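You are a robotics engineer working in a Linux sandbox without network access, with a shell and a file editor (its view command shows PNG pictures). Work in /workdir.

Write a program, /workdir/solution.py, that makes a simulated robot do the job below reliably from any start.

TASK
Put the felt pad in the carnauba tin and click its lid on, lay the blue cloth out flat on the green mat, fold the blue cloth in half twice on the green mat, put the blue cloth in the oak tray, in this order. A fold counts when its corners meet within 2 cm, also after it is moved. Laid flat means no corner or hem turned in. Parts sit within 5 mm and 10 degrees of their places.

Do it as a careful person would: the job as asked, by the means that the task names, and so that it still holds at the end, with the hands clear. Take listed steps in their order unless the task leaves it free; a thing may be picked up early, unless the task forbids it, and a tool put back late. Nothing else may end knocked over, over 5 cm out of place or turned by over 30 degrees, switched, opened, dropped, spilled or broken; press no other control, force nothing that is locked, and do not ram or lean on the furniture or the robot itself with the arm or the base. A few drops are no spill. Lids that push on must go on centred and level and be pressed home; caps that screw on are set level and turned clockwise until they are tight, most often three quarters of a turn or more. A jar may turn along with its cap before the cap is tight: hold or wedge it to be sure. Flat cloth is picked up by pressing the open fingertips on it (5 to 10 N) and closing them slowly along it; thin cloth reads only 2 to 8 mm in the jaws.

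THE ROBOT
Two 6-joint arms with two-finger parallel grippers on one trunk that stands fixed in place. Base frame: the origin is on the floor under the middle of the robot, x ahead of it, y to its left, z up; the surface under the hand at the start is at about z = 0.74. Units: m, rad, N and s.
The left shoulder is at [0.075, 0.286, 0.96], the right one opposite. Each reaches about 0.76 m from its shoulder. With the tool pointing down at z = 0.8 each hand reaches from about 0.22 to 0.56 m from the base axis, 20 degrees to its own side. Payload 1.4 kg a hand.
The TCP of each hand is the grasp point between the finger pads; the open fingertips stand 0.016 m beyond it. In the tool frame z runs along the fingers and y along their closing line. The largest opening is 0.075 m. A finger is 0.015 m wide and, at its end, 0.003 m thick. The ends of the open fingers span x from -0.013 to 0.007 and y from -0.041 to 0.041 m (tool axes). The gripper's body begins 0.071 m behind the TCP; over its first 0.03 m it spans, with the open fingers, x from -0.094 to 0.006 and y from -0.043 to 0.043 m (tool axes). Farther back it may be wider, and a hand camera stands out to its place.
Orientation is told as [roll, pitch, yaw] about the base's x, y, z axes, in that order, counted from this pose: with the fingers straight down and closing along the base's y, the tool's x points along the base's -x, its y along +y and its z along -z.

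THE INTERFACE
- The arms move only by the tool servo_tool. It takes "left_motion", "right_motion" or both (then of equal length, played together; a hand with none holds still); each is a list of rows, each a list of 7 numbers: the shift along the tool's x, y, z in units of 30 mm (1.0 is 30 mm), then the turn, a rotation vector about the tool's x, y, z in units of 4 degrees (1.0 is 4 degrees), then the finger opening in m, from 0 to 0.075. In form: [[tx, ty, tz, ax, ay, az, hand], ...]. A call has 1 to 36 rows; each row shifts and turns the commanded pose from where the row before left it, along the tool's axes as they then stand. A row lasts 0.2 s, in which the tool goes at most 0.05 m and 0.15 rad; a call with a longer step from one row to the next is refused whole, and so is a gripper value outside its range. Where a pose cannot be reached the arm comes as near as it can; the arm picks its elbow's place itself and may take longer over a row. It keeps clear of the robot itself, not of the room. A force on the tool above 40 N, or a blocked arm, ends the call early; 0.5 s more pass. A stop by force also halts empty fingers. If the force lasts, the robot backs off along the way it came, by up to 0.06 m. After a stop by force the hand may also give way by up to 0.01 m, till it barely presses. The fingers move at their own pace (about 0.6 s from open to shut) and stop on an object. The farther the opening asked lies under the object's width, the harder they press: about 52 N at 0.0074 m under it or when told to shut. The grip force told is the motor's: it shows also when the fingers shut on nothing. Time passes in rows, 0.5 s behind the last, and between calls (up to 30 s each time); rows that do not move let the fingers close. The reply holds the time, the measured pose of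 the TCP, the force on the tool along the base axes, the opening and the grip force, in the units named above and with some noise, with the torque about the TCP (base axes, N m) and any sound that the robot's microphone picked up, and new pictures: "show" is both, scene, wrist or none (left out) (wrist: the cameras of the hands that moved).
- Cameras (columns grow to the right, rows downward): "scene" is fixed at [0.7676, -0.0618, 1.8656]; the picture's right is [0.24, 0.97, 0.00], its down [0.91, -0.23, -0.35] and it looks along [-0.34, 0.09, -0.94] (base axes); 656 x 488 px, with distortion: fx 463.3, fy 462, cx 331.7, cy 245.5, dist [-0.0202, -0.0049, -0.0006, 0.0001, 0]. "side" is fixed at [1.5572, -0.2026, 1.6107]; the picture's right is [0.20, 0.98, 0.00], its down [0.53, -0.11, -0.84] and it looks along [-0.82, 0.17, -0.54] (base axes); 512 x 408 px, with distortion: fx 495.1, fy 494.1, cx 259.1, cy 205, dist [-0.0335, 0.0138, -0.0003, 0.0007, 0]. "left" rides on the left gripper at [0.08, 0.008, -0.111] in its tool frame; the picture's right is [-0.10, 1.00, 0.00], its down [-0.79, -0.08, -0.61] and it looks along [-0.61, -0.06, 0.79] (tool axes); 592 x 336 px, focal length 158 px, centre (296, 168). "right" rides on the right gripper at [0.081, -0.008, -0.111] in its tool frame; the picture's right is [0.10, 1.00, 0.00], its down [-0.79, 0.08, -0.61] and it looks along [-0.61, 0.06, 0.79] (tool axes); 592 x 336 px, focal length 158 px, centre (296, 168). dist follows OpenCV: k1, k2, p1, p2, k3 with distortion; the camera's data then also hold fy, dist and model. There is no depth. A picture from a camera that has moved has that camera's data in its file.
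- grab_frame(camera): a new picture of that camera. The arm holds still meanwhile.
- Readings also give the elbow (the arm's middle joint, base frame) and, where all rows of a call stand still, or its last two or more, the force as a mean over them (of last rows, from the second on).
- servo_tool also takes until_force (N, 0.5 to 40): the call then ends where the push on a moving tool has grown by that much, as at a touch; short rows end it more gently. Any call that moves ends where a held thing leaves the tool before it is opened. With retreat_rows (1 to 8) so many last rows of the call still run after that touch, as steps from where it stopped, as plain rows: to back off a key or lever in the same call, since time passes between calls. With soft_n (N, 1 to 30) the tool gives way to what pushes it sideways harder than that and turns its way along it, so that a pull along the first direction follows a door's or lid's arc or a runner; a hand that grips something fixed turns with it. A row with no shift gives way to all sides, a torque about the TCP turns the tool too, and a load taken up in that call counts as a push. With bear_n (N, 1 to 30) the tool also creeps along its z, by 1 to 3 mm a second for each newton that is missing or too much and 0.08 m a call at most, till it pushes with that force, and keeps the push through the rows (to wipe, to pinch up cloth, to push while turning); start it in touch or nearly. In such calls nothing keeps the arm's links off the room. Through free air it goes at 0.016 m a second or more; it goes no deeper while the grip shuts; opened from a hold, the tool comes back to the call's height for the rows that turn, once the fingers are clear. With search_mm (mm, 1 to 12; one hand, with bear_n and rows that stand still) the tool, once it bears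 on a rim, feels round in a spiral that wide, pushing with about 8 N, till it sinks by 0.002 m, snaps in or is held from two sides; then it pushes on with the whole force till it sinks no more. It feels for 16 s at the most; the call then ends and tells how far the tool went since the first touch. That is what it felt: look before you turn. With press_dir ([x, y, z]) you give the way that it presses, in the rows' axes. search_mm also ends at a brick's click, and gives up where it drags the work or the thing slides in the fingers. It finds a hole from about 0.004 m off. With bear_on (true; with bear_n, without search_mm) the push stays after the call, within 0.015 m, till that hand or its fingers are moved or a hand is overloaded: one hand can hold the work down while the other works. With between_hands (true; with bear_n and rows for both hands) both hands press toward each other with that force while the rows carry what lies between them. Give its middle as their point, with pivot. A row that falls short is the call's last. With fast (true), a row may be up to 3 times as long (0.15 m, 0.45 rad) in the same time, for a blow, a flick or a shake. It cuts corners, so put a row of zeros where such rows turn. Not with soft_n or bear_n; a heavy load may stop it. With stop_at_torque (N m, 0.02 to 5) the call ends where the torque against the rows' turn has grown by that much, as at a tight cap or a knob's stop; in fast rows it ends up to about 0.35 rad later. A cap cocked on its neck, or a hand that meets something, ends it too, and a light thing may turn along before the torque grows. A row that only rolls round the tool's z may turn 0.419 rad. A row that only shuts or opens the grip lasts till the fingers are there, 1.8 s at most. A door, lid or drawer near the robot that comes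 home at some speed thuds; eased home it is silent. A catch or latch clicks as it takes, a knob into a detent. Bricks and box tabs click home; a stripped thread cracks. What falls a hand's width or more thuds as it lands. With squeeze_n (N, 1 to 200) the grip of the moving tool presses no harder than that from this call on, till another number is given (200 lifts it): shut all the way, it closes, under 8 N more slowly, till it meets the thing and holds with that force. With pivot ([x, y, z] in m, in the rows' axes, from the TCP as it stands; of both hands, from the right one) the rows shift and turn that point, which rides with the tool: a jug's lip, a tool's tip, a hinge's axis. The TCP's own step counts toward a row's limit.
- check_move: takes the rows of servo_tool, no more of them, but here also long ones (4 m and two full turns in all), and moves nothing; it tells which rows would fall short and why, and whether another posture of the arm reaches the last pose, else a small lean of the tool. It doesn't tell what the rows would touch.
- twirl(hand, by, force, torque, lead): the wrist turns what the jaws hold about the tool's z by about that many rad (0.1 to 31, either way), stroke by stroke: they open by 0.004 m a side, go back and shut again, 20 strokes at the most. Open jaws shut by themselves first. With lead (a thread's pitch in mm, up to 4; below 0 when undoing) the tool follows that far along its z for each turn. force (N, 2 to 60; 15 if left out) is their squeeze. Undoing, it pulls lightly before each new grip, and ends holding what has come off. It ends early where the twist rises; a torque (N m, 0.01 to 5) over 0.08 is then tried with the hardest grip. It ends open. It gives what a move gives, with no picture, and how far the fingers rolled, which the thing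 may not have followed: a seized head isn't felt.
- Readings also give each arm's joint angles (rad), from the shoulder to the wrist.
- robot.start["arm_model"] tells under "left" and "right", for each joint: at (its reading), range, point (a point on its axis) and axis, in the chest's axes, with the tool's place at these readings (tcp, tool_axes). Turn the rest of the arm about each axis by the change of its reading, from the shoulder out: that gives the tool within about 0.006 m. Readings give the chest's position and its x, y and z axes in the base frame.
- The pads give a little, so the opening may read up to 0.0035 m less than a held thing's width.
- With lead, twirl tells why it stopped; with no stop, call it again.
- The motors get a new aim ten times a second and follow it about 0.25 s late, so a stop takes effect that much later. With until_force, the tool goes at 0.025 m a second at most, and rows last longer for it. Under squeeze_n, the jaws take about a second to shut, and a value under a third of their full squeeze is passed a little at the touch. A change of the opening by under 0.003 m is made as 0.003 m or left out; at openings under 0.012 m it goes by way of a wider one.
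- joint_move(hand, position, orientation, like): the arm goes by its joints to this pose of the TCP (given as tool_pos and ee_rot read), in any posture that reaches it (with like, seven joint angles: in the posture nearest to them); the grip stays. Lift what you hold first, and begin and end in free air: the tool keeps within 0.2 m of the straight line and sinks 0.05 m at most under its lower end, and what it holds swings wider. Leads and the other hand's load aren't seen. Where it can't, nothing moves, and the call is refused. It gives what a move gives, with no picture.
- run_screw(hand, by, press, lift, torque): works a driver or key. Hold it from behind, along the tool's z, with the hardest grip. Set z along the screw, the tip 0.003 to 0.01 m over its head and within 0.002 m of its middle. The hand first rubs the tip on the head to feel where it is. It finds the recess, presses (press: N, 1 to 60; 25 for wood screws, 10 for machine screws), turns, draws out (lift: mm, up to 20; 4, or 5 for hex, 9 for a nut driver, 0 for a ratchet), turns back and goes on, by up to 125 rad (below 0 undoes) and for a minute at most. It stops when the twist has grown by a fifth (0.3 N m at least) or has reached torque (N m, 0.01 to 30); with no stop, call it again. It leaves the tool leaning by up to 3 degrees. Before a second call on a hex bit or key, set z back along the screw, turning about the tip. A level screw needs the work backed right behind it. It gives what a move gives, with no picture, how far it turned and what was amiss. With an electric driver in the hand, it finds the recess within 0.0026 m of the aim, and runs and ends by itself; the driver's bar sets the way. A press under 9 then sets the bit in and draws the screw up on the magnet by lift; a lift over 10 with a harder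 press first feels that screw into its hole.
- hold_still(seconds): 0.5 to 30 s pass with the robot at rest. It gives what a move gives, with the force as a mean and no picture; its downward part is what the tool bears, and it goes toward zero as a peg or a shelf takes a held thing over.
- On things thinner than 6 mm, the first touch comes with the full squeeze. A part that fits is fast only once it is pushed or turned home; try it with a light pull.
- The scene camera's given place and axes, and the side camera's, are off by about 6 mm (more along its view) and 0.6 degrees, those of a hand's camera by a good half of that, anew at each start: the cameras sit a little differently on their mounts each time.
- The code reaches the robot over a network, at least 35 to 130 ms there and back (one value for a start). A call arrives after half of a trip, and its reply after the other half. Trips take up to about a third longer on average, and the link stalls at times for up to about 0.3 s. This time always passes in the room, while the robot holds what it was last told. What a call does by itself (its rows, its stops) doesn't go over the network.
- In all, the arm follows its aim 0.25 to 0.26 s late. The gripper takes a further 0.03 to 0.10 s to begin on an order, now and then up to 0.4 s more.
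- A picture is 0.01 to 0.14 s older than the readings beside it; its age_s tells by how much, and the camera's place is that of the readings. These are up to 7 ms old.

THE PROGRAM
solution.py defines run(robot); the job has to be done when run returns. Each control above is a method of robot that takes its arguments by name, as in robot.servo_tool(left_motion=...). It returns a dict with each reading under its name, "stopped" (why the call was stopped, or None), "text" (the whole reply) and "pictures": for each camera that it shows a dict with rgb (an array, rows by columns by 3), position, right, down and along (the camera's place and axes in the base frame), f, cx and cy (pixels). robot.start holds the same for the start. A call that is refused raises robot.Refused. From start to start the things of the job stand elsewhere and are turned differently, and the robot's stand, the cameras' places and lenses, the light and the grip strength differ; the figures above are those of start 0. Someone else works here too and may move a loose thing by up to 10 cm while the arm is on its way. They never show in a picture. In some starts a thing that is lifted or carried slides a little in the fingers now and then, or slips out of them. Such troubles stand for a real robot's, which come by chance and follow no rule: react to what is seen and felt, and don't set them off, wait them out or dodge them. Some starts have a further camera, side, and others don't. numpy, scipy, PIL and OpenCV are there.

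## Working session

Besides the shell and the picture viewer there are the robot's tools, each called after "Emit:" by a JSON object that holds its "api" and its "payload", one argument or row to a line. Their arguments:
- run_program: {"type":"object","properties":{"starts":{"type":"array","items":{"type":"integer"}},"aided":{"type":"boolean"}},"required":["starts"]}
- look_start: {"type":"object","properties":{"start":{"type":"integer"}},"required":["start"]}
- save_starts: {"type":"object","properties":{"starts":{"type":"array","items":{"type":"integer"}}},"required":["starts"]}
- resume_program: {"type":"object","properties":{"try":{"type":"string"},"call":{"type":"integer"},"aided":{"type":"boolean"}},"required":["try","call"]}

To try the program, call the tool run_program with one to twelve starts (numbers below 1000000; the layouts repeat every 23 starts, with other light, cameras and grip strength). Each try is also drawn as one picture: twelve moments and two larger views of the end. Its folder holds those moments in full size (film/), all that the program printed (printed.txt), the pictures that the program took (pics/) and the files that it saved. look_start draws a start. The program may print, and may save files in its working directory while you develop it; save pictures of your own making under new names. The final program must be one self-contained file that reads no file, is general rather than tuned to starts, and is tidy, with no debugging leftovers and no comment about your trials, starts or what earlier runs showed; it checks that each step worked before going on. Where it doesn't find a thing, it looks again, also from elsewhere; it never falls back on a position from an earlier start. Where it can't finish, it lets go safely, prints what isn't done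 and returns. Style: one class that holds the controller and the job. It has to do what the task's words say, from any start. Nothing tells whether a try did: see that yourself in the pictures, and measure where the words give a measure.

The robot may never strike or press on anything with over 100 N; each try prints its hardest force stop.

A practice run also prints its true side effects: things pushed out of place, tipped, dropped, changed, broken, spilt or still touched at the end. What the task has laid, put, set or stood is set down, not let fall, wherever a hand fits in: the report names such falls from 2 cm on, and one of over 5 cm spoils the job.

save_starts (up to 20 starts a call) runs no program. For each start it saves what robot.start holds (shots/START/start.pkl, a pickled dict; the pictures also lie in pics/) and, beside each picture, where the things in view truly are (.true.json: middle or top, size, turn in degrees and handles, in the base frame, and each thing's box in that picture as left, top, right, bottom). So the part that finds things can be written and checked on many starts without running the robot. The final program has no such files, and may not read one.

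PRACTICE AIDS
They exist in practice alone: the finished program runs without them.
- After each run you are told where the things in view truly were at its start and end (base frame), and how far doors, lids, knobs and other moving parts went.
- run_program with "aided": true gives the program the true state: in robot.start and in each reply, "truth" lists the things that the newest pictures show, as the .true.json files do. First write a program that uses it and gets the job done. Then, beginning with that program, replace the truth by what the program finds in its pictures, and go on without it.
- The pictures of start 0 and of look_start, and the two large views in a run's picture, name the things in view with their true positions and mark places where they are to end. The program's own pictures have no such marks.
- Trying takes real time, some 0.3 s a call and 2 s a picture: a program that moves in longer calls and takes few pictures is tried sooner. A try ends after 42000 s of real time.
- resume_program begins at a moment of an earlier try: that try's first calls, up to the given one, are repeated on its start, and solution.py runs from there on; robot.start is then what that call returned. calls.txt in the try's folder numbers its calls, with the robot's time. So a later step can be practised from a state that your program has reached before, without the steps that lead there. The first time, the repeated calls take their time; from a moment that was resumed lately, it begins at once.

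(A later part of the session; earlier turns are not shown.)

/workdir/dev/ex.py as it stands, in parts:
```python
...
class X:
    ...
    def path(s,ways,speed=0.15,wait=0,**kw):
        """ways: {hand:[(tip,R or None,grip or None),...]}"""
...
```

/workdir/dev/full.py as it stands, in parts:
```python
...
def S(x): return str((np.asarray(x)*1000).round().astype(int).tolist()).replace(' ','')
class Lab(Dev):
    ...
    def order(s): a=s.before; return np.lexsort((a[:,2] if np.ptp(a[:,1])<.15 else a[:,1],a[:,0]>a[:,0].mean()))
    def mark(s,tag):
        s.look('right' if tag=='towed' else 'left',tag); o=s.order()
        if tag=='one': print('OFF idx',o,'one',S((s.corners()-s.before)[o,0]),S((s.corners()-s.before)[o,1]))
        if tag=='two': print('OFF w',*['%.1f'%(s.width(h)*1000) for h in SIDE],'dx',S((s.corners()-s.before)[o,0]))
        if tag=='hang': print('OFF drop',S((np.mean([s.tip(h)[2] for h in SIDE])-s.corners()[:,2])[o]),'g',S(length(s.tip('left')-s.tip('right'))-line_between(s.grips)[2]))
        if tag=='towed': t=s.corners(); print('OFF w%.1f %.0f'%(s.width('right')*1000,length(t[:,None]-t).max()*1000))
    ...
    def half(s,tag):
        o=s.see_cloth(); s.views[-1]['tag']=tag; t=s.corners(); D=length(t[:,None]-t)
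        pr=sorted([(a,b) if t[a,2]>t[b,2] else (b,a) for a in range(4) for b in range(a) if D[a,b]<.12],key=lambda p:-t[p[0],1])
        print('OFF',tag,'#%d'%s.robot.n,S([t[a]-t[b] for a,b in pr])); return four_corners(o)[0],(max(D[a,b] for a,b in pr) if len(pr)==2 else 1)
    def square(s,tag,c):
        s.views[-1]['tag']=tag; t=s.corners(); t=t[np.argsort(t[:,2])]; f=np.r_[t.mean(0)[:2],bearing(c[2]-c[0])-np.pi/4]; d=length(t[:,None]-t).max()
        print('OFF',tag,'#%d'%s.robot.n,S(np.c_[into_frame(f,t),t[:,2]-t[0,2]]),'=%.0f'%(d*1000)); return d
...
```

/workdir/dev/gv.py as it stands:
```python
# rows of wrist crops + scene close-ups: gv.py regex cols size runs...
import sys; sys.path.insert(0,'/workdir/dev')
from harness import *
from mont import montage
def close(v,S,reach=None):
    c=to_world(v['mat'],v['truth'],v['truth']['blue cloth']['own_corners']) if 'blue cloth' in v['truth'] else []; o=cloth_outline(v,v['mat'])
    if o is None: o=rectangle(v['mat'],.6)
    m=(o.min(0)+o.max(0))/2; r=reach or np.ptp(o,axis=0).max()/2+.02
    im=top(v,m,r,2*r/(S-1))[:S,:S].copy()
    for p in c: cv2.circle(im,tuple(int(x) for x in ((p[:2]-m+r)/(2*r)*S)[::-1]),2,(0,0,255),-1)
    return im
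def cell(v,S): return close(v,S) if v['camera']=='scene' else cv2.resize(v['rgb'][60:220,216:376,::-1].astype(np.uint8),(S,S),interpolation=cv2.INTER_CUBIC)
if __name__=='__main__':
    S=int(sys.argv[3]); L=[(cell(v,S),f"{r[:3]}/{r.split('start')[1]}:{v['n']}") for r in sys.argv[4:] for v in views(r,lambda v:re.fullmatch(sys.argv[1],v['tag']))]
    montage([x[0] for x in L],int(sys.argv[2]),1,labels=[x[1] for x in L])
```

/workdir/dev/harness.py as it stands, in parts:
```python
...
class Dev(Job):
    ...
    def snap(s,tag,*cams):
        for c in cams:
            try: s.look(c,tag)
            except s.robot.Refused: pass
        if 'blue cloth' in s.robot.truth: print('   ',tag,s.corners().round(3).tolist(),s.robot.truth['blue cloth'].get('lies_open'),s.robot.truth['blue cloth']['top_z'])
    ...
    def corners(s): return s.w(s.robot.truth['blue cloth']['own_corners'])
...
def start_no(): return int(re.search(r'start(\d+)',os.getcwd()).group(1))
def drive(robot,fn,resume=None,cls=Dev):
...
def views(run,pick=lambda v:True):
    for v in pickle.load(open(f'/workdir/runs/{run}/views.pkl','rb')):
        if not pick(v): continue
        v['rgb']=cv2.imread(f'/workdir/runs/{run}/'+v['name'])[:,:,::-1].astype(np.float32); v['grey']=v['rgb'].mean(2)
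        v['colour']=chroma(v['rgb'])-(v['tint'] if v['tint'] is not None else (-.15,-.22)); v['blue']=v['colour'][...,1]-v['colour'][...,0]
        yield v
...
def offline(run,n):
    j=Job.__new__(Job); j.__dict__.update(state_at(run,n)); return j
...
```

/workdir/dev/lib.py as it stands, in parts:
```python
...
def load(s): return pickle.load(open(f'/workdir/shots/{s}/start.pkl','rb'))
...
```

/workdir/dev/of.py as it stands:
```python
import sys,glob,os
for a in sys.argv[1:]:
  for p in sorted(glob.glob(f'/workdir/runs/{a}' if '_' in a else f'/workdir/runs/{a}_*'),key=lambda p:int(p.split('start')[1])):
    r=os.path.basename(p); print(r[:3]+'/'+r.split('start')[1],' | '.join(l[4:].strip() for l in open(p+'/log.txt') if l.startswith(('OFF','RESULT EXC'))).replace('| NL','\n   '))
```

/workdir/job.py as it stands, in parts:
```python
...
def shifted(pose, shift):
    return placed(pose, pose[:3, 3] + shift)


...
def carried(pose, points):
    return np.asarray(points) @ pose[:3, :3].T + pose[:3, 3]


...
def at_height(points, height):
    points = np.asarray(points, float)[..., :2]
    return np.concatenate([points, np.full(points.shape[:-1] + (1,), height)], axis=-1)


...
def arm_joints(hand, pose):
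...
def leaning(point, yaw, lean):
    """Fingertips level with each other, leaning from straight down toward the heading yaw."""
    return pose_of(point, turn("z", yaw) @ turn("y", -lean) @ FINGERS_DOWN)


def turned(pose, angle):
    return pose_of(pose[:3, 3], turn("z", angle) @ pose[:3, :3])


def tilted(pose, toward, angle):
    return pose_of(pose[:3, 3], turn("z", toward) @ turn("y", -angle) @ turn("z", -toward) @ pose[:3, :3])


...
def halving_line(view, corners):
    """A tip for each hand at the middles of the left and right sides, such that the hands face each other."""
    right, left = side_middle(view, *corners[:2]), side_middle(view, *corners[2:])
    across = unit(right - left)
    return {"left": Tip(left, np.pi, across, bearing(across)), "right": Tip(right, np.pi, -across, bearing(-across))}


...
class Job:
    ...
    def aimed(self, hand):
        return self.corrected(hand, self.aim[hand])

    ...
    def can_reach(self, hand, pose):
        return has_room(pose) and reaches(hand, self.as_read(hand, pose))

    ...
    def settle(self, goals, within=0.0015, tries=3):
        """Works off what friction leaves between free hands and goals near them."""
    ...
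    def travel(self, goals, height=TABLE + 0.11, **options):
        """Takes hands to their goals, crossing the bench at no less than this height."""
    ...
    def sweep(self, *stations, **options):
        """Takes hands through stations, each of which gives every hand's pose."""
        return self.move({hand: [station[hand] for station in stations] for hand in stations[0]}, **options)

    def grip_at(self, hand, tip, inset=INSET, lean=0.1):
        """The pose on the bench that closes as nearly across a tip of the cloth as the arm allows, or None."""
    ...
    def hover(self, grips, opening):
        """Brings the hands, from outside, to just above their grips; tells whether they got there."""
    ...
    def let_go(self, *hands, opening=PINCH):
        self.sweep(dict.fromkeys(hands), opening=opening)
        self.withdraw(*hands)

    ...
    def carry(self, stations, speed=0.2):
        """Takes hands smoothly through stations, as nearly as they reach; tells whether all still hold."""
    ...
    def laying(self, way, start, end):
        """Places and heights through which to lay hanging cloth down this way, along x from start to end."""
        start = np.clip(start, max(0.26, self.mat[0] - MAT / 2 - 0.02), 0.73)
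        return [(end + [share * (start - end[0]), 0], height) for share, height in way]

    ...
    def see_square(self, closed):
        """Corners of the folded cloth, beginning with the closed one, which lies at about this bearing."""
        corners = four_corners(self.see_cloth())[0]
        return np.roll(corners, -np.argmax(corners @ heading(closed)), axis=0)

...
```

View /workdir/start0/pics/000_scene.png

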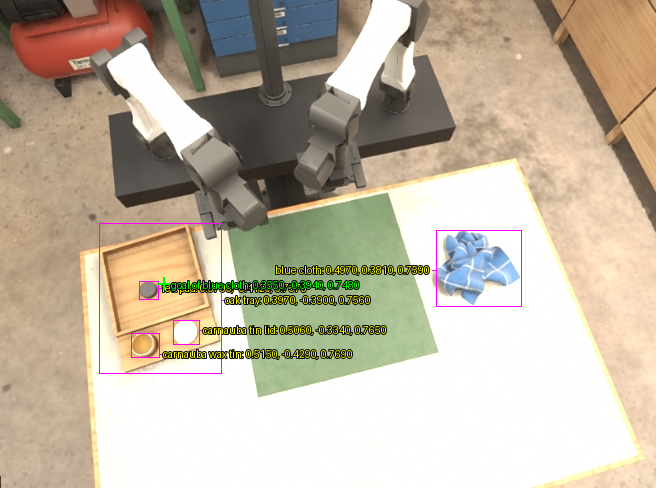

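```bash
cd /workdir; python3 dev/of.py 069 | sed 's/| /\n   /g' | grep -E '^069|w |drop|f1|sw|f2|one' | tr -s ' \n' ' ' | sed 's/069\//\n069\//g'; echo; python3 dev/of.py 070 071 072 073 074; which gcc cc g++ clang tcc; python3 - <<'E'
import pickle
v=pickle.load(open('/workdir/runs/074_start11/views.pkl','rb'))
print(v[-1]['truth']['blue cloth'])
E
cat runs/074_start11/log.txt
```

```text
069/0 pad t53 [2,-2,8] w 2.9 2.9 dx [30,33,-27,-40] drop [136,136,132,122] g -1 f1 #159 [[-10,5,3],[1,3,6]] sw #166 [[-5,-9,5],[-5,2,7]] idx [3 2 0 1] one [18,19,-26,-25] [-31,-32,-32,-32] w 8.3 4.2 dx [31,33,-41,-44] drop [176,131,176,121] g 2 f2 #188 [[-21,-47,0],[40,-48,3],[-9,50,3],[-11,46,7]] =109 
069/1 pad t54 [2,0,8] w 2.9 2.9 dx [41,27,-27,-28] drop [133,134,132,132] g 1 f1 #216 [[-2,5,9],[7,7,8]] sw #223 [[-5,-1,6],[-6,7,7]] idx [3 2 0 1] one [9,11,-22,-23] [-28,-29,-36,-35] w 4.5 4.8 dx [39,41,-53,-60] drop [113,113,116,85] g 0 f2 #244 [[-3,4,0],[5,-1,1],[9,-6,7],[-12,3,19]] =25 
069/2 pad t53 [3,0,8] 
069/3 pad t52 [2,1,8] 
069/4 pad t57 [0,0,8] 
069/5 pad t52 [2,0,8] w 2.8 2.5 dx [26,28,-45,-29] drop [138,134,130,133] g 2 f1 #212 [[4,-4,3],[-6,-3,4]] sw #219 [[3,3,3],[3,-5,5]] idx [2 3 1 0] one [10,11,-20,-21] [-32,-32,-31,-31] w 4.8 4.5 dx [32,37,-58,-61] drop [134,117,110,103] g -4 f2 #238 [[-13,-12,0],[22,-8,4],[-3,9,9],[-6,10,13]] =36 
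069/6 pad t54 [0,0,8] w 2.7 2.7 dx [22,28,-40,-26] drop [148,129,116,129] g 0 f1 #297 [[2,-9,5],[29,7,1]] sw #304 [[9,0,6],[-5,28,2]] idx [3 2 1 0] one [10,9,-20,-14] [-36,-36,-41,-40] w 12.9 3.1 dx [16,15,-34,-29] f2 #326 [[43,-32,0],[-36,39,0],[-37,18,0],[30,-25,2]] =106 
069/7 pad t74 [2,-1,8] w 2.7 2.7 dx [26,29,-49,-30] drop [137,135,135,129] g 0 f1 #269 [[0,-3,4],[0,-16,7]] sw #276 [[3,0,4],[15,3,7]] idx [2 3 1 0] one [8,9,-19,-20] [-30,-30,-28,-33] w 4.7 5.9 dx [30,37,-56,-58] drop [138,118,101,109] g 0 f2 #295 [[1,1,0],[24,-7,4],[-17,-1,11],[-8,7,16]] =42 w 3.5 2.7 dx [42,27,-25,-25] drop [132,129,134,134] g 3 f1 #497 [[5,12,1],[10,12,2]] sw #504 [[-10,3,1],[-12,9,3]] idx [1 2 0 3] one [11,12,-21,-20] [-23,-25,-40,-37] w 4.7 3.5 dx [36,44,-32,-40] drop [108,106,160,127] g 5 f2 #526 [[55,-25,0],[-44,25,0],[22,-11,0],[-33,11,3]] =111 
069/11 pad t55 [0,1,8] w 2.9 2.9 dx [29,26,-30,-30] drop [134,130,132,134] g 0 f1 #187 [[4,0,12],[2,2,1]] sw #194 [[0,3,11],[-5,3,1]] idx [3 2 0 1] one [10,10,-15,-15] [-26,-27,-30,-29] w 4.2 4.4 dx [39,39,-46,-58] drop [121,124,122,101] g -5 f2 #215 [[-1,5,0],[8,-5,7],[5,-3,8],[-12,3,9]] =22 w 3.2 3.2 dx [29,40,-47,-31] drop [140,129,129,126] g 1 f1 #390 [[-4,11,4],[-13,-10,3]] sw #397 [[-11,-3,5],[10,-14,3]] idx [3 2 1 0] one [0,0,0,0] [0,0,0,0] f2 #416 [[-127,-44,0],[125,50,3],[-139,-49,4],[140,43,7]] =293 
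069/12 pad t58 [0,-2,8] 
069/16 pad t55 [0,0,8] 
069/21 pad t54 [1,1,8] w 3.4 2.9 dx [31,29,-24,-48] drop [136,133,129,121] g 1 f1 #267 [[-13,1,17],[5,7,3]] sw #274 [[-2,-13,17],[-7,5,4]] idx [1 2 0 3] one [6,9,-10,-9] [-33,-34,-34,-34] w 5.2 4.2 dx [34,36,-40,-45] drop [120,111,130,102] g 2 f2 #294 [[14,-15,0],[-7,13,0],[-2,7,1],[-5,-5,5]] =35 
070/12 l17[4,8,44,4] | [7,14,-72] | [-1,19,-76] | [-2,19,-76]
071/12 [35,16,-62] | [1,-37,-72] | [12,-43,-63]
072/12 19 | 12 | 8
073/12 l14[5,7,39,12] | l14[5,8,40,10]
074/11 sw #195 [[0,3,11],[-5,3,1]] | w 4.7 3.6 dx [0,0,-6,-6] | drop [131,128,93,75] g -13 | f2 #225 [[19,-1,0],[-19,3,0],[12,1,2],[-12,-3,3]] =37
{'name': 'blue cloth', 'centre': [0.429, 0.029, 0.747], 'corners': [[0.35, -0.049, 0.754], [0.513, -0.054, 0.749], [0.517, 0.107, 0.741], [0.346, 0.089, 0.741]], 'top_z': 0.776, 'own_corners': [[0.517, 0.107, 0.741], [0.511, 0.109, 0.743], [0.48, 0.112, 0.741], [0.486, 0.106, 0.744]], 'lies_open': 0.25}
OFF sw #195 [[0,3,11],[-5,3,1]]
#196 t389+6.8 hover l[0.442 0.122 0.794] F[0 0 1] w50.9 g0 r[ 0.432 -0.117  0.792] F[0 0 0] w50.9 g0 
#197 t390+1.0 sweep l[0.436 0.072 0.762] F[-4  2  1] w50.9 g0 r[ 0.43  -0.064  0.761] F[-1 -1  0] w50.9 g0 
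#198 t391+0.9 settle l[0.437 0.07  0.757] F[-3  2  0] w50.9 g0 r[ 0.432 -0.064  0.756] F[ 0 -1 -1] w50.9 g0 
    over [[0.604, 0.063, 0.741], [0.599, 0.066, 0.742], [0.279, 0.092, 0.752], [0.279, 0.089, 0.741]] 0.49 0.752
#201 t393+2.0 sweep l[0.437 0.07  0.742] F[2 0 9] w50.9 g0 r[ 0.433 -0.063  0.744] F[1 0 9] w50.2 g1 
#202 t397+3.9 sweep l[0.438 0.065 0.742] F[ 1 -1  2] w8.7 g0 r[ 0.437 -0.058  0.746] F[0 0 1] w7.8 g1 stopped in row 7 (right hand): the held thing left the tool; the commanded 
#203 t398+1.3 aim_here l[0.438 0.065 0.742] F[0 0 1] w8.2 g0 
#204 t399+0.8 aim_here r[ 0.437 -0.058  0.747] F[ 0 -1  0] w7.8 g0 
#205 t400+0.7 sweep l[0.438 0.068 0.743] F[ 1 -1 -1] w8.2 g0 r[ 0.437 -0.06   0.746] F[ 1 -1  3] w7.8 g0 
#206 t401+1.1 sweep l[0.438 0.067 0.744] F[ 2 -2 -1] w4.7 g24 r[ 0.436 -0.06   0.746] F[-1  0  0] w4.2 g2 stopped in row 1 (left hand): the held thing left the tool; the commanded p
#207 t402+0.8 aim_here l[0.438 0.066 0.743] F[0 0 0] w4.7 g24 
#208 t403+0.7 aim_here r[ 0.436 -0.059  0.746] F[0 1 0] w4.2 g1 
#209 t404+1.5 sweep r[ 0.436 -0.059  0.746] F[0 1 1] w3.6 g4 
#210 t405+0.9 sweep l[0.435 0.067 0.755] F[-2  1  0] w4.7 g24 r[ 0.432 -0.063  0.757] F[2 2 0] w3.6 g3 
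OFF w 4.7 3.6 dx [0,0,-6,-6]
    two [[0.598, 0.062, 0.741], [0.593, 0.065, 0.742], [0.279, 0.073, 0.752], [0.279, 0.072, 0.741]] 0.45 0.769
#213 t409+4.4 sweep l[0.64  0.062 0.939] F[-5  1 -1] w4.6 g23 r[ 0.639 -0.059  0.922] F[-3 -1 -1] w3.6 g4 
OFF drop [131,128,93,75] g -13
    hang [[0.651, 0.124, 0.839], [0.657, 0.121, 0.856], [0.611, 0.108, 0.802], [0.624, 0.1, 0.799]] 0.11 0.958
#217 t415+5.6 sweep l[0.374 0.06  0.76 ] F[0 0 0] w4.4 g22 r[ 0.373 -0.061  0.755] F[ 0  1 -1] w3.6 g3 
    laid [[0.505, 0.108, 0.741], [0.5, 0.109, 0.743], [0.468, 0.108, 0.741], [0.475, 0.102, 0.743]] 0.24 0.778
#219 t421+5.7 sweep l[0.373 0.06  0.759] F[0 1 1] w14.4 g0 r[ 0.372 -0.06   0.755] F[1 1 0] w13.7 g0 
#220 t421+0.7 exp l[0.371 0.09  0.767] F[ 1 -1 -2] w14.4 g0 
#221 t427+5.6 sweep l[0.371 0.091 0.766] F[ 0  0 -2] w24.3 g0 r[ 0.372 -0.061  0.754] F[ 0  0 -1] w23.6 g0 
#222 t428+0.9 sweep l[0.353 0.103 0.805] F[ 0 -1 -1] w24.3 g0 r[ 0.354 -0.072  0.793] F[ 1  0 -1] w23.6 g0 
    free [[0.519, 0.107, 0.741], [0.513, 0.109, 0.743], [0.482, 0.112, 0.741], [0.488, 0.106, 0.744]] 0.25 0.776
#224 t434+5.7 park l[0.18  0.549 0.979] F[ 0 -2 -1] w74.9 g0 r[ 0.18 -0.55  0.98] F[ 0 -1  0] w75.0 g0 
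OFF f2 #225 [[19,-1,0],[-19,3,0],[12,1,2],[-12,-3,3]] =37
RESULT Nonewhich: no gcc in (/usr/local/sbin:/usr/local/bin:/usr/sbin:/usr/bin:/sbin:/bin)
which: no cc in (/usr/local/sbin:/usr/local/bin:/usr/sbin:/usr/bin:/sbin:/bin)
which: no g++ in (/usr/local/sbin:/usr/local/bin:/usr/sbin:/usr/bin:/sbin:/bin)
which: no clang in (/usr/local/sbin:/usr/local/bin:/usr/sbin:/usr/bin:/sbin:/bin)
which: no tcc in (/usr/local/sbin:/usr/local/bin:/usr/sbin:/usr/bin:/sbin:/bin)
```

```bash
cd /workdir; cat dev/wv.py dev/sv.py dev/mont.py; cat > solution.py <<'E'
import sys; sys.path.insert(0,'/workdir/dev')
from full import *
def blade(p,tilt,op,yaw=0.):
    P=turned(tilted(leaning(p,0,0),-np.pi/2,tilt),yaw)
    return shifted(P,P[:3,:3]@[.002,-(op/2+.003),0])
def exp(j):
    c,d=j.half('sw'); tips=halving_line(j.scene,c); H=tips['left'].place; op=.05
    g={'right':j.grip_at('right',tips['right'],.018,.3)}
    j.travel({'left':blade(at_height(H+[.009,.025],TABLE+.012),1.1,op)},opening=op)
    j.hover(g,WIDE_PINCH); j.snap('over','left'); j.nip(g,.02,7); j.snap('t20','left')
    j.go('right',shifted(g['right'],[0,.01,.05])); j.mark('one'); j.snap('t50','scene','side')
    j.settle({'left':blade(at_height(H+[.009,.02],TABLE+.002),1.1,op)})
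    inn=at_height(H+[.009,-.03],TABLE+.002)
    j.go('left',blade(inn,1.1,op),speed=.06); j.settle({'left':blade(inn,1.1,op)},tries=1); j.snap('in','left','side')
    def st(dx,h,t=0.,tl=1.35):
        return {'left':blade(inn+[dx,0,h+.02],tl,op),'right':tilted(shifted(g['right'],[dx,0,h]),0,t)}
    j.carry([st(0,.05,0,1.25)]); j.snap('up','left','side')
    way=j.laying(HALVING,.64,np.array([.38,0])); x=H[0]
    j.carry([st(0,.17),st(way[0][0][0]-x,.17)]); j.snap('hang','left','right','side')
    j.carry([st(p[0]-x,h,.7,1.35 if h>.05 else 1.25) for p,h in way],.12); j.snap('laid','left','side')
    j.go('left',shifted(j.aimed('left'),[0,.06,.005]),speed=.06); j.snap('out','left')
    j.let_go('right',opening=.024); j.snap('free','left')
    j.square('f2',j.see_square(-2.36))
def run(robot): drive(robot,exp,resume=('069_start11',194),cls=Lab)
E
python3 - <<'E'
import sys; sys.path.insert(0,'/workdir')
from solution import *
j=offline('069_start11',194)
for p,t in (([.44,.06,.742],1.1),([.64,.05,.93],1.35),([.38,.05,.77],1.25)):
    P=blade(np.array(p),t,.05); print(P[:3],arm_joints('left',P),j.can_reach('left',P),carried(P,[[0,.028,0],[0,-.028,0]]))
E
```

```text
# wrist crops: python3 dev/wv.py regex cols scale runs...
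import sys; sys.path.insert(0,'/workdir/dev')
from harness import *
from mont import montage
L=[(v['rgb'][60:230,196:396,::-1].astype(np.uint8).copy(),f"{r[:3]}:{v['n']}{v['tag']}") for r in sys.argv[4:] for v in views(r,lambda v:v['camera'] in SIDE and re.fullmatch(sys.argv[1],v['tag']))]
montage([x[0] for x in L],int(sys.argv[2]),float(sys.argv[3]),labels=[x[1] for x in L])
# crops of side/scene views round the cloth: sv.py camera regex half scale cols runs
import sys; sys.path.insert(0,'/workdir/dev')
from harness import *
from mont import montage
L=[];H=int(sys.argv[3])
for r in sys.argv[6:]:
  for v in views(r,lambda v:v['camera']==sys.argv[1] and re.fullmatch(sys.argv[2],v['tag'])):
    p=to_world(v['mat'],v['truth'],v['truth']['blue cloth']['own_corners']).mean(0); u=project(v,p)
    L.append((cv2.getRectSubPix(v['rgb'][:,:,::-1].astype(np.uint8).copy(),(2*H,2*H),tuple(map(float,u))),f"{r[9:]}:{v['n']}{v['tag']}"))
montage([x[0] for x in L],int(sys.argv[5]),float(sys.argv[4]),labels=[x[1] for x in L])
import sys, cv2, numpy as np
def montage(files, cols, scale=1.0, out='view/m.png', labels=None):
    ims=[cv2.imread(f) if isinstance(f,str) else f for f in files]
    ims=[cv2.resize(i,None,fx=scale,fy=scale,interpolation=cv2.INTER_AREA if scale<1 else cv2.INTER_CUBIC) for i in ims]
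    h=max(i.shape[0] for i in ims); w=max(i.shape[1] for i in ims)
    rows=(len(ims)+cols-1)//cols
    M=np.zeros((rows*h,cols*w,3),np.uint8)
    for k,i in enumerate(ims):
        if labels: cv2.putText(i,str(labels[k]),(3,14),0,0.5,(0,0,255),1,cv2.LINE_AA)
        M[k//cols*h:k//cols*h+i.shape[0],k%cols*w:k%cols*w+i.shape[1]]=i
    cv2.imwrite(out,M)
if __name__=='__main__':
    montage(sys.argv[4:],int(sys.argv[2]),float(sys.argv[3]),sys.argv[1],labels=[f.split('/')[-1][:-4] for f in sys.argv[4:]])
[[-1.     0.     0.     0.438]
 [-0.     0.454 -0.891  0.047]
 [-0.    -0.891 -0.454  0.767]] [0.21  0.973 1.694 0.085 0.512 0.44 ] True [[0.438 0.06  0.742]
 [0.438 0.035 0.792]]
[[-1.     0.     0.     0.638]
 [-0.     0.219 -0.976  0.044]
 [-0.    -0.976 -0.219  0.957]] [0.125 1.394 0.24  1.    0.253 0.521] False [[0.638 0.05  0.93 ]
 [0.638 0.038 0.985]]
[[-1.     0.     0.     0.378]
 [-0.     0.315 -0.949  0.041]
 [-0.    -0.949 -0.315  0.797]] [ 0.232  0.826  2.079 -0.37   0.394  0.644] True [[0.378 0.05  0.77 ]
 [0.378 0.032 0.823]]
```

```bash
cd /workdir; sed -i 's/j.laying(HALVING,.64,np.array(\[.38,0\]))/j.laying(HALVING,.57,np.array([.34,0]))/' solution.py
```

```text
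(no output)
```

Emit:
{"api": "resume_program", "payload": {
  "try": "069_start11",
  "call": 194,
  "aided": true
}}

```text
start 11: the program ran to its end; ended at 415 s after 27 calls; force stops 0; side effects: polishing cloth is still touched; picture: runs/075_start11/film.png
truly, at the start (base frame, m): felt pad middle [0.442, -0.253, 0.757], turned 67.0 degrees; carnauba tin lid middle [0.59, -0.246, 0.765], turned -23.0 degrees; blue cloth middle [0.518, 0.39, 0.757], its own corners [[0.458, 0.41, 0.741], [0.441, 0.318, 0.75], [0.608, 0.396, 0.741], [0.552, 0.52, 0.745]], 24% lying open; green mat top [0.47, 0.02, 0.74], turned -90.0 degrees; oak tray top [0.429, -0.226, 0.748], turned 67.0 degrees; oak tray middle [0.468, -0.242, 0.756], turned 67.0 degrees; carnauba wax tin middle [0.553, -0.333, 0.769], turned 67.0 degrees
truly, at the end (base frame, m): carnauba tin lid middle [0.59, -0.457, 0.787], turned -32.0 degrees; blue cloth middle [0.433, -0.004, 0.761], its own corners [[0.576, 0.047, 0.742], [0.571, 0.05, 0.746], [0.303, 0.074, 0.753], [0.304, 0.072, 0.741]], 37% lying open; green mat top [0.47, 0.02, 0.74], turned -90.0 degrees; oak tray top [0.463, -0.351, 0.748], turned 68.0 degrees; oak tray middle [0.502, -0.367, 0.756], turned 68.0 degrees; carnauba wax tin middle [0.59, -0.457, 0.769], turned 75.0 degrees
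EXC RuntimeError('a place lies out of reach') real 113 cpu 1
```

```bash
cd /workdir; cut -c1-200 runs/075_start11/log.txt; python3 dev/wv.py '.*' 4 1.7 075_start11
```

```text
OFF sw #195 [[0,3,11],[-5,3,1]]
#196 t388+5.8 exp l[0.444 0.089 0.778] F[-1  0  1] w50.9 g0 
#197 t394+5.2 hover r[ 0.433 -0.061  0.793] F[0 0 1] w72.0 g0 
#198 t394+0.8 sweep r[ 0.433 -0.06   0.761] F[0 0 0] w72.0 g0 
#199 t395+0.9 settle r[ 0.434 -0.06   0.758] F[-1  0 -1] w72.0 g0 
#200 t396+1.0 settle r[ 0.434 -0.06   0.756] F[0 0 0] w72.0 g0 
    over [[0.604, 0.063, 0.741], [0.599, 0.066, 0.742], [0.279, 0.092, 0.752], [0.279, 0.089, 0.741]] 0.49 0.752
#202 t398+1.4 sweep r[ 0.433 -0.06   0.743] F[0 0 8] w72.0 g0 
#203 t403+4.9 sweep r[ 0.434 -0.06   0.743] F[1 1 8] w8.4 g0 
#204 t404+1.4 sweep r[ 0.435 -0.059  0.745] F[0 0 0] w8.2 g0 
#205 t405+1.2 sweep r[ 0.435 -0.059  0.745] F[-1 -1  0] w4.7 g3 
#206 t406+1.0 sweep r[ 0.432 -0.062  0.756] F[ 0  0 -1] w4.7 g4 
    t20 [[0.597, 0.039, 0.741], [0.593, 0.043, 0.742], [0.282, 0.069, 0.753], [0.283, 0.067, 0.741]] 0.45 0.78
#208 t407+0.8 exp r[ 0.433 -0.051  0.787] F[ 0 -1  0] w4.7 g4 
OFF idx [3 2 0 1] one [8,7,-10,-9] [-29,-30,-29,-28]
    t50 [[0.594, 0.034, 0.741], [0.59, 0.038, 0.742], [0.286, 0.062, 0.752], [0.287, 0.06, 0.741]] 0.42 0.811
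#212 t408+1.3 settle l[0.445 0.089 0.768] F[-1  0  1] w50.9 g0 
#213 t409+0.9 settle l[0.445 0.087 0.768] F[0 0 1] w50.9 g0 
#214 t410+1.0 settle l[0.446 0.086 0.768] F[0 2 1] w50.9 g0 
#215 t412+2.2 exp l[0.445 0.037 0.77 ] F[0 0 0] w50.0 g0 
#216 t413+1.0 settle l[0.444 0.036 0.768] F[1 1 0] w50.0 g0 
    in [[0.594, 0.034, 0.741], [0.59, 0.038, 0.742], [0.287, 0.062, 0.752], [0.288, 0.06, 0.741]] 0.41 0.811
#219 t415+1.9 sweep l[0.444 0.039 0.835] F[ 3 -1 -2] w50.0 g0 r[ 0.432 -0.06   0.787] F[ 1  1 -1] w4.7 g4 
    up [[0.578, 0.047, 0.742], [0.573, 0.05, 0.746], [0.305, 0.074, 0.753], [0.306, 0.072, 0.741]] 0.37 0.821
Traceback (most recent call last):
  File "/workdir/dev/harness.py", line 49, in drive
    try: msg=fn(j)
             ~~^^^
  File "solution.py", line 19, in exp
    j.carry([st(0,.17),st(way[0][0][0]-x,.17)]); j.snap('hang','left','right','side')
    ~~~~~~~^^^^^^^^^^^^^^^^^^^^^^^^^^^^^^^^^^^^
  File "/workdir/job.py", line 1209, in carry
    steps += [{hand: self.nearest_to(hand, blend(first[hand], second[hand], (row + 1) / count))
                     ~~~~~~~~~~~~~~~^^^^^^^^^^^^^^^^^^^^^^^^^^^^^^^^^^^^^^^^^^^^^^^^^^^^^^^^^^^
  File "/workdir/job.py", line 698, in nearest_to
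    raise RuntimeError("a place lies out of reach")
RuntimeError: a place lies out of reach
RESULT EXC RuntimeError('a place lies out of reach')
```

View /workdir/view/m.png

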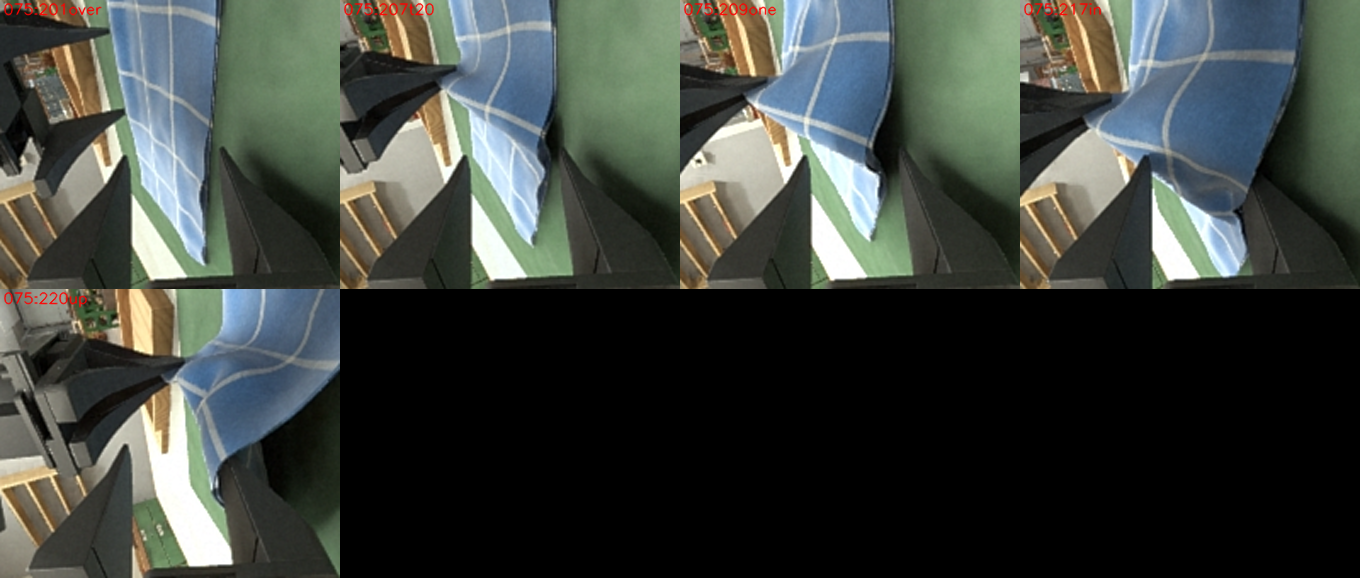

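```bash
cd /workdir; cat > dev/bar.py <<'E'
from full import *
def blade(p,tilt,op,yaw=0.,roll=0.):
    P=turned(tilted(tilted(leaning(p,0,0),-np.pi/2,tilt),0,roll),yaw)
    return shifted(P,P[:3,:3]@[.002,-(op/2+.003),0])
def bar(j,off=.009,deep=.055,close=False,roll=0.,rroll=.7,hang=.17,pics=True,tl=1.15,x0=.58,x1=.35,lift=.05,up=.02):
    sn=j.snap if pics else lambda *a:None
    c,d=j.half('sw'); tips=halving_line(j.scene,c); H=tips['left'].place; op=.05
    g={'right':j.grip_at('right',tips['right'],.018,.3)}
    j.travel({'left':blade(at_height(H+[off,.015],TABLE+.012),1.1,op)},opening=op)
    j.hover(g,WIDE_PINCH); j.nip(g,.02,7)
    j.go('right',shifted(g['right'],[0,.01,lift])); j.mark('one')
    j.settle({'left':blade(at_height(H+[off,.005],TABLE+.002),1.1,op)})
    inn=at_height(H+[off,-deep],TABLE+.002)
    j.go('left',blade(inn,1.1,op),speed=.06); j.settle({'left':blade(inn,1.1,op)},tries=1); sn('in','left')
    def st(dx,h,t=0.,o=op,dy=.02):
        return {'left':blade(inn+[dx,dy,h+up],tl,o,0,t*roll),'right':tilted(shifted(g['right'],[dx,0.005,h]),0,t*rroll)}
    j.carry([st(0,.04)]); sn('up','left')
    if close:
        op=.005; j.sweep({'left':st(0,.04,o=op)['left']},opening=op,rows=8); sn('shut','left')
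    way=j.laying(HALVING,x0,np.array([x1,0])); x=H[0]
    j.carry([st(0,hang,o=op),st(way[0][0][0]-x,hang,o=op)]); j.snap('hang','left'); sn('hang','side')
    print('OFF hang',S((j.corners()-j.tip('right'))[j.order()]))
    j.carry([st(p[0]-x,h,1.,op) for p,h in way],.12); j.snap('laid','left')
    print('OFF laid',S((j.corners()-j.tip('right'))[j.order()][:,:2]))
    if close: j.go('left',None,opening=.014)
    j.go('left',shifted(j.aimed('left'),[0,.06,.012]),speed=.06); sn('out','left')
    j.let_go('right',opening=.024); sn('free','left')
    j.square('f2',j.see_square(-2.36))
E
cat > solution.py <<'E'
import sys; sys.path.insert(0,'/workdir/dev')
from bar import *
AT={11:194,5:219,1:223,0:166}
def run(robot): drive(robot,lambda j:bar(j),resume=('069_start%d'%start_no(),AT[start_no()]),cls=Lab)
E
```

```text
(no output)
```

Emit:
{"api": "resume_program", "payload": {
  "try": "069_start11",
  "call": 194,
  "aided": true
}}

```text
start 11: the program ran to its end; ended at 437 s after 34 calls; force stops 0; side effects: none; picture: runs/076_start11/film.png
truly, at the start (base frame, m): felt pad middle [0.442, -0.253, 0.757], turned 67.0 degrees; carnauba tin lid middle [0.59, -0.246, 0.765], turned -23.0 degrees; blue cloth middle [0.518, 0.39, 0.757], its own corners [[0.458, 0.41, 0.741], [0.441, 0.318, 0.75], [0.608, 0.396, 0.741], [0.552, 0.52, 0.745]], 24% lying open; green mat top [0.47, 0.02, 0.74], turned -90.0 degrees; oak tray top [0.429, -0.226, 0.748], turned 67.0 degrees; oak tray middle [0.468, -0.242, 0.756], turned 67.0 degrees; carnauba wax tin middle [0.553, -0.333, 0.769], turned 67.0 degrees
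truly, at the end (base frame, m): carnauba tin lid middle [0.59, -0.457, 0.787], turned -32.0 degrees; blue cloth middle [0.54, -0.04, 0.752], its own corners [[0.538, 0.039, 0.745], [0.555, 0.054, 0.741], [0.492, 0.028, 0.741], [0.519, 0.038, 0.747]], 19% lying open; green mat top [0.47, 0.02, 0.74], turned -90.0 degrees; oak tray top [0.463, -0.351, 0.748], turned 68.0 degrees
 real 185 cpu 1
```

```bash
cd /workdir; python3 dev/of.py 076; python3 dev/gv.py 'in|up|hang|laid|out|free|f2' 4 320 076_start11
```

```text
076/11 sw #195 [[0,3,11],[-5,3,1]] | idx [3 2 0 1] one [7,6,-11,-11] [-28,-29,-29,-28] | hang [[-5,135,-133],[-18,145,-129],[92,128,-84],[92,131,-72]] | laid [[32,137],[-2,147],[72,136],[72,139]] | f2 #228 [[3,32,0],[-8,-35,0],[7,10,4],[-2,-7,6]] =68
```

View /workdir/view/m.png

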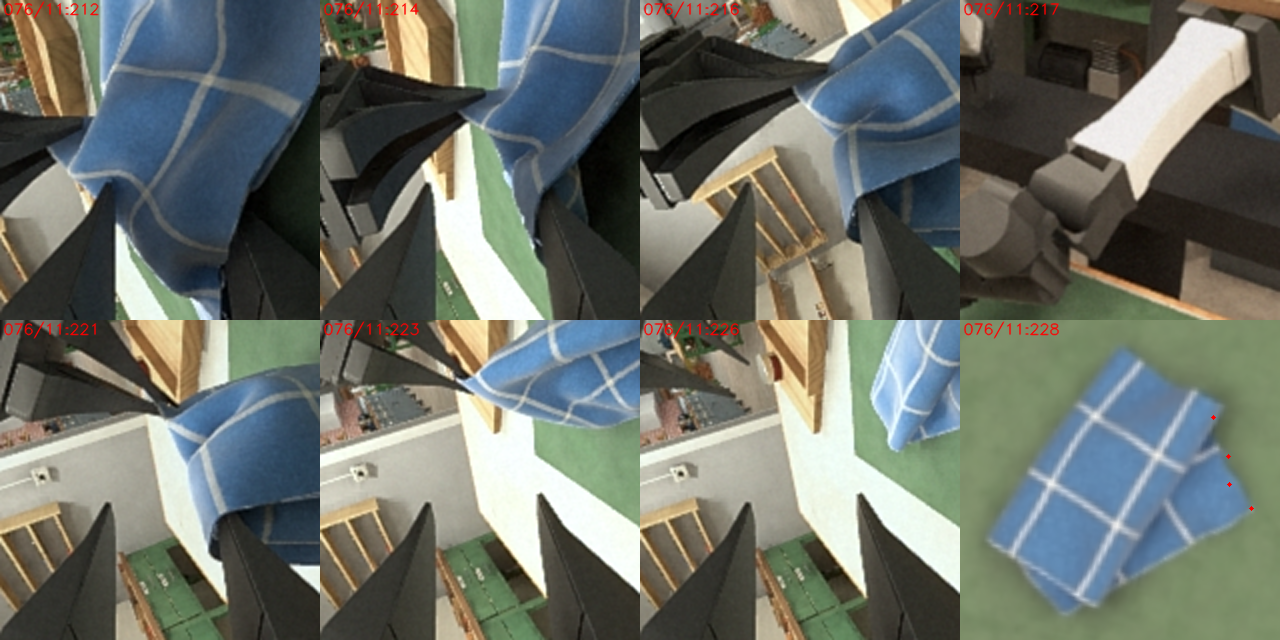

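```bash
cd /workdir; cut -c1-220 runs/076_start11/log.txt | tail -24; python3 dev/sv.py side hang 70 5 1 076_start11
```

```text
#208 t412+1.0 settle l[0.447 0.071 0.769] F[0 0 1] w50.9 g0 
#209 t413+0.9 settle l[0.446 0.071 0.768] F[1 1 2] w50.9 g0 
#210 t416+2.3 bar l[0.444 0.012 0.769] F[-1  0  1] w50.0 g0 
#211 t417+0.9 settle l[0.445 0.011 0.768] F[-1  1  1] w50.0 g0 
    in [[0.591, 0.035, 0.741], [0.587, 0.038, 0.743], [0.293, 0.065, 0.751], [0.294, 0.064, 0.741]] 0.39 0.809
#213 t418+1.9 sweep l[0.445 0.031 0.824] F[ 1 -1 -1] w50.0 g0 r[ 0.432 -0.053  0.782] F[1 0 0] w4.9 g5 
    up [[0.582, 0.044, 0.741], [0.578, 0.047, 0.744], [0.292, 0.065, 0.753], [0.294, 0.064, 0.741]] 0.38 0.811
#215 t422+3.4 sweep l[0.585 0.029 0.959] F[-3  0 -1] w50.0 g0 r[ 0.575 -0.054  0.912] F[-2 -1 -1] w4.7 g4 
    hang [[0.671, 0.07, 0.829], [0.671, 0.073, 0.841], [0.562, 0.091, 0.782], [0.575, 0.08, 0.778]] 0.1 0.951
    hang [[0.667, 0.074, 0.828], [0.667, 0.077, 0.84], [0.557, 0.091, 0.783], [0.57, 0.081, 0.779]] 0.1 0.951
OFF hang [[-5,135,-133],[-18,145,-129],[92,128,-84],[92,131,-72]]
#218 t425+3.5 sweep l[0.545 0.033 0.918] F[0 0 0] w50.0 g0 r[ 0.534 -0.056  0.871] F[0 0 1] w4.7 g4 stopped in row 9 (right hand): the held thing left the tool; the commanded 
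#219 t426+0.7 aim_here l[0.545 0.033 0.918] F[-1  0  0] w50.0 g0 
#220 t427+0.8 aim_here r[ 0.534 -0.057  0.871] F[0 0 0] w4.7 g4 
    laid [[0.606, 0.079, 0.772], [0.606, 0.082, 0.785], [0.532, 0.09, 0.742], [0.566, 0.08, 0.745]] 0.1 0.905
OFF laid [[32,137],[-2,147],[72,136],[72,139]]
#222 t429+2.0 bar l[0.546 0.092 0.93 ] F[-4 -2  1] w50.0 g0 
    out [[0.535, 0.041, 0.749], [0.552, 0.057, 0.741], [0.494, 0.027, 0.741], [0.52, 0.038, 0.748]] 0.13 0.888
#224 t430+1.1 sweep r[ 0.534 -0.057  0.871] F[0 0 0] w23.8 g0 
#225 t431+1.1 sweep r[ 0.519 -0.065  0.912] F[ 1  1 -1] w23.8 g0 
    free [[0.54, 0.039, 0.745], [0.557, 0.054, 0.741], [0.494, 0.028, 0.741], [0.521, 0.038, 0.747]] 0.19 0.777
#227 t437+5.7 park l[0.183 0.552 0.98 ] F[0 1 0] w75.0 g0 r[ 0.179 -0.55   0.98 ] F[ 0  1 -1] w74.7 g0 
OFF f2 #228 [[3,32,0],[-8,-35,0],[7,10,4],[-2,-7,6]] =68
RESULT None
```

View /workdir/view/m.png

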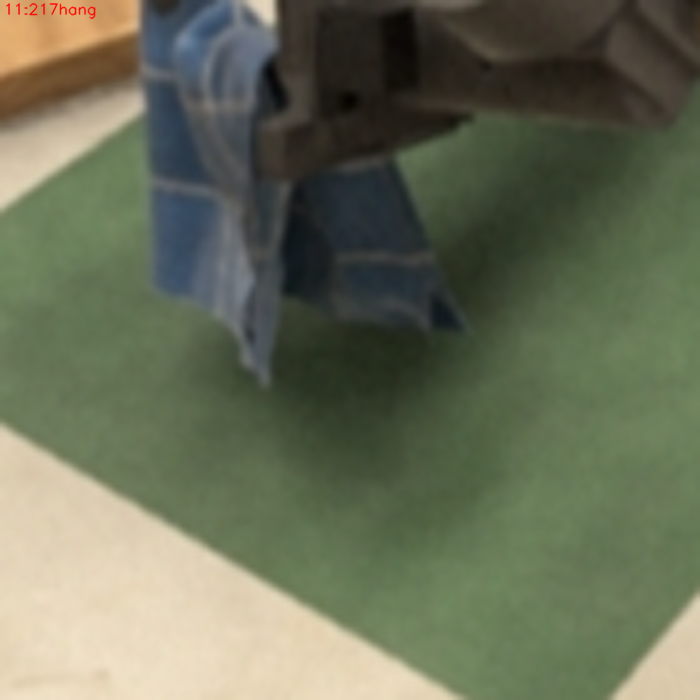

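```bash
cd /workdir; grep -rh "left the tool" runs/*/printed.txt runs/*/calls.txt | cut -c1-400 | sort | uniq -c | sort -rn | head -5; grep -h "left the tool" runs/0[4-7]*/log.txt | wc -l; grep -h "left the tool" runs/0[67]*/log.txt | sed -E 's/\[[^]]*\]//g' | cut -c1-110 | shuf -n 14 --random-source=job.py; grep -rhoE "the commanded pose [^\"]{5,150}" runs/*/printed.txt runs/*/log.txt | sort | uniq -c | sort -rn | head -5
```

```text
125
#38 t53+2.9 sweep l F w6.1 g0 stopped in row 5 (left hand): the held thing left the tool; the commanded p
#277 t606+1.6 sweep l F w31.0 g0 r F w31.4 g0 stopped in row 1 (left hand): the held thing left the tool; the 
#53 t103+8.7 sweep l F w6.5 g0 r F w5.3 g0 stopped in row 5 (left hand): the held thing left the tool; the com
#140 t317+11.9 sweep l F w18.1 g0 r F w17.1 g0 stopped in row 3 (left hand): the held thing left the tool; the
#218 t425+3.5 sweep l F w50.0 g0 r F w4.7 g4 stopped in row 9 (right hand): the held thing left the tool; the 
#183 t280+7.3 sweep l F w5.9 g6 r F w6.5 g0 stopped in row 5 (left hand): the held thing left the tool; the co
#440 t1005+3.2 sweep l F w11.5 g2 r F w13.7 g0 stopped in row 4 (left hand): the held thing left the tool; the
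#323 t712+3.9 sweep l F w6.4 g0 r F w6.4 g0 stopped in row 5 (left hand): the held thing left the tool; the co
#618 t1431+4.2 sweep l F w6.8 g0 r F w5.5 g1 stopped in row 5 (right hand): the held thing left the tool; the 
#233 t506+5.3 sweep l F w13.1 g0 stopped in row 10 (left hand): the held thing left the tool; the commanded 
#473 t1078+1.1 sweep l F w0.3 g0 r F w2.3 g29 stopped in row 2 (left hand): the held thing left the tool; the 
#175 t393+2.3 sweep l F w34.3 g0 r F w32.4 g0 stopped in row 3 (right hand): the held thing left the tool; the
#167 t295+7.7 sweep l F w5.9 g0 r F w6.2 g0 stopped in row 5 (right hand): the held thing left the tool; the c
#352 t776+2.2 sweep l F w24.5 g0 stopped in row 2 (left hand): the held thing left the tool; the commanded p
      9 the commanded pose is now the measured one
      1 the commanded pose now lies on the row's line, as far along as the tool got 
      1 the commanded pose now lies on the row's line, as far along as the tool got
```

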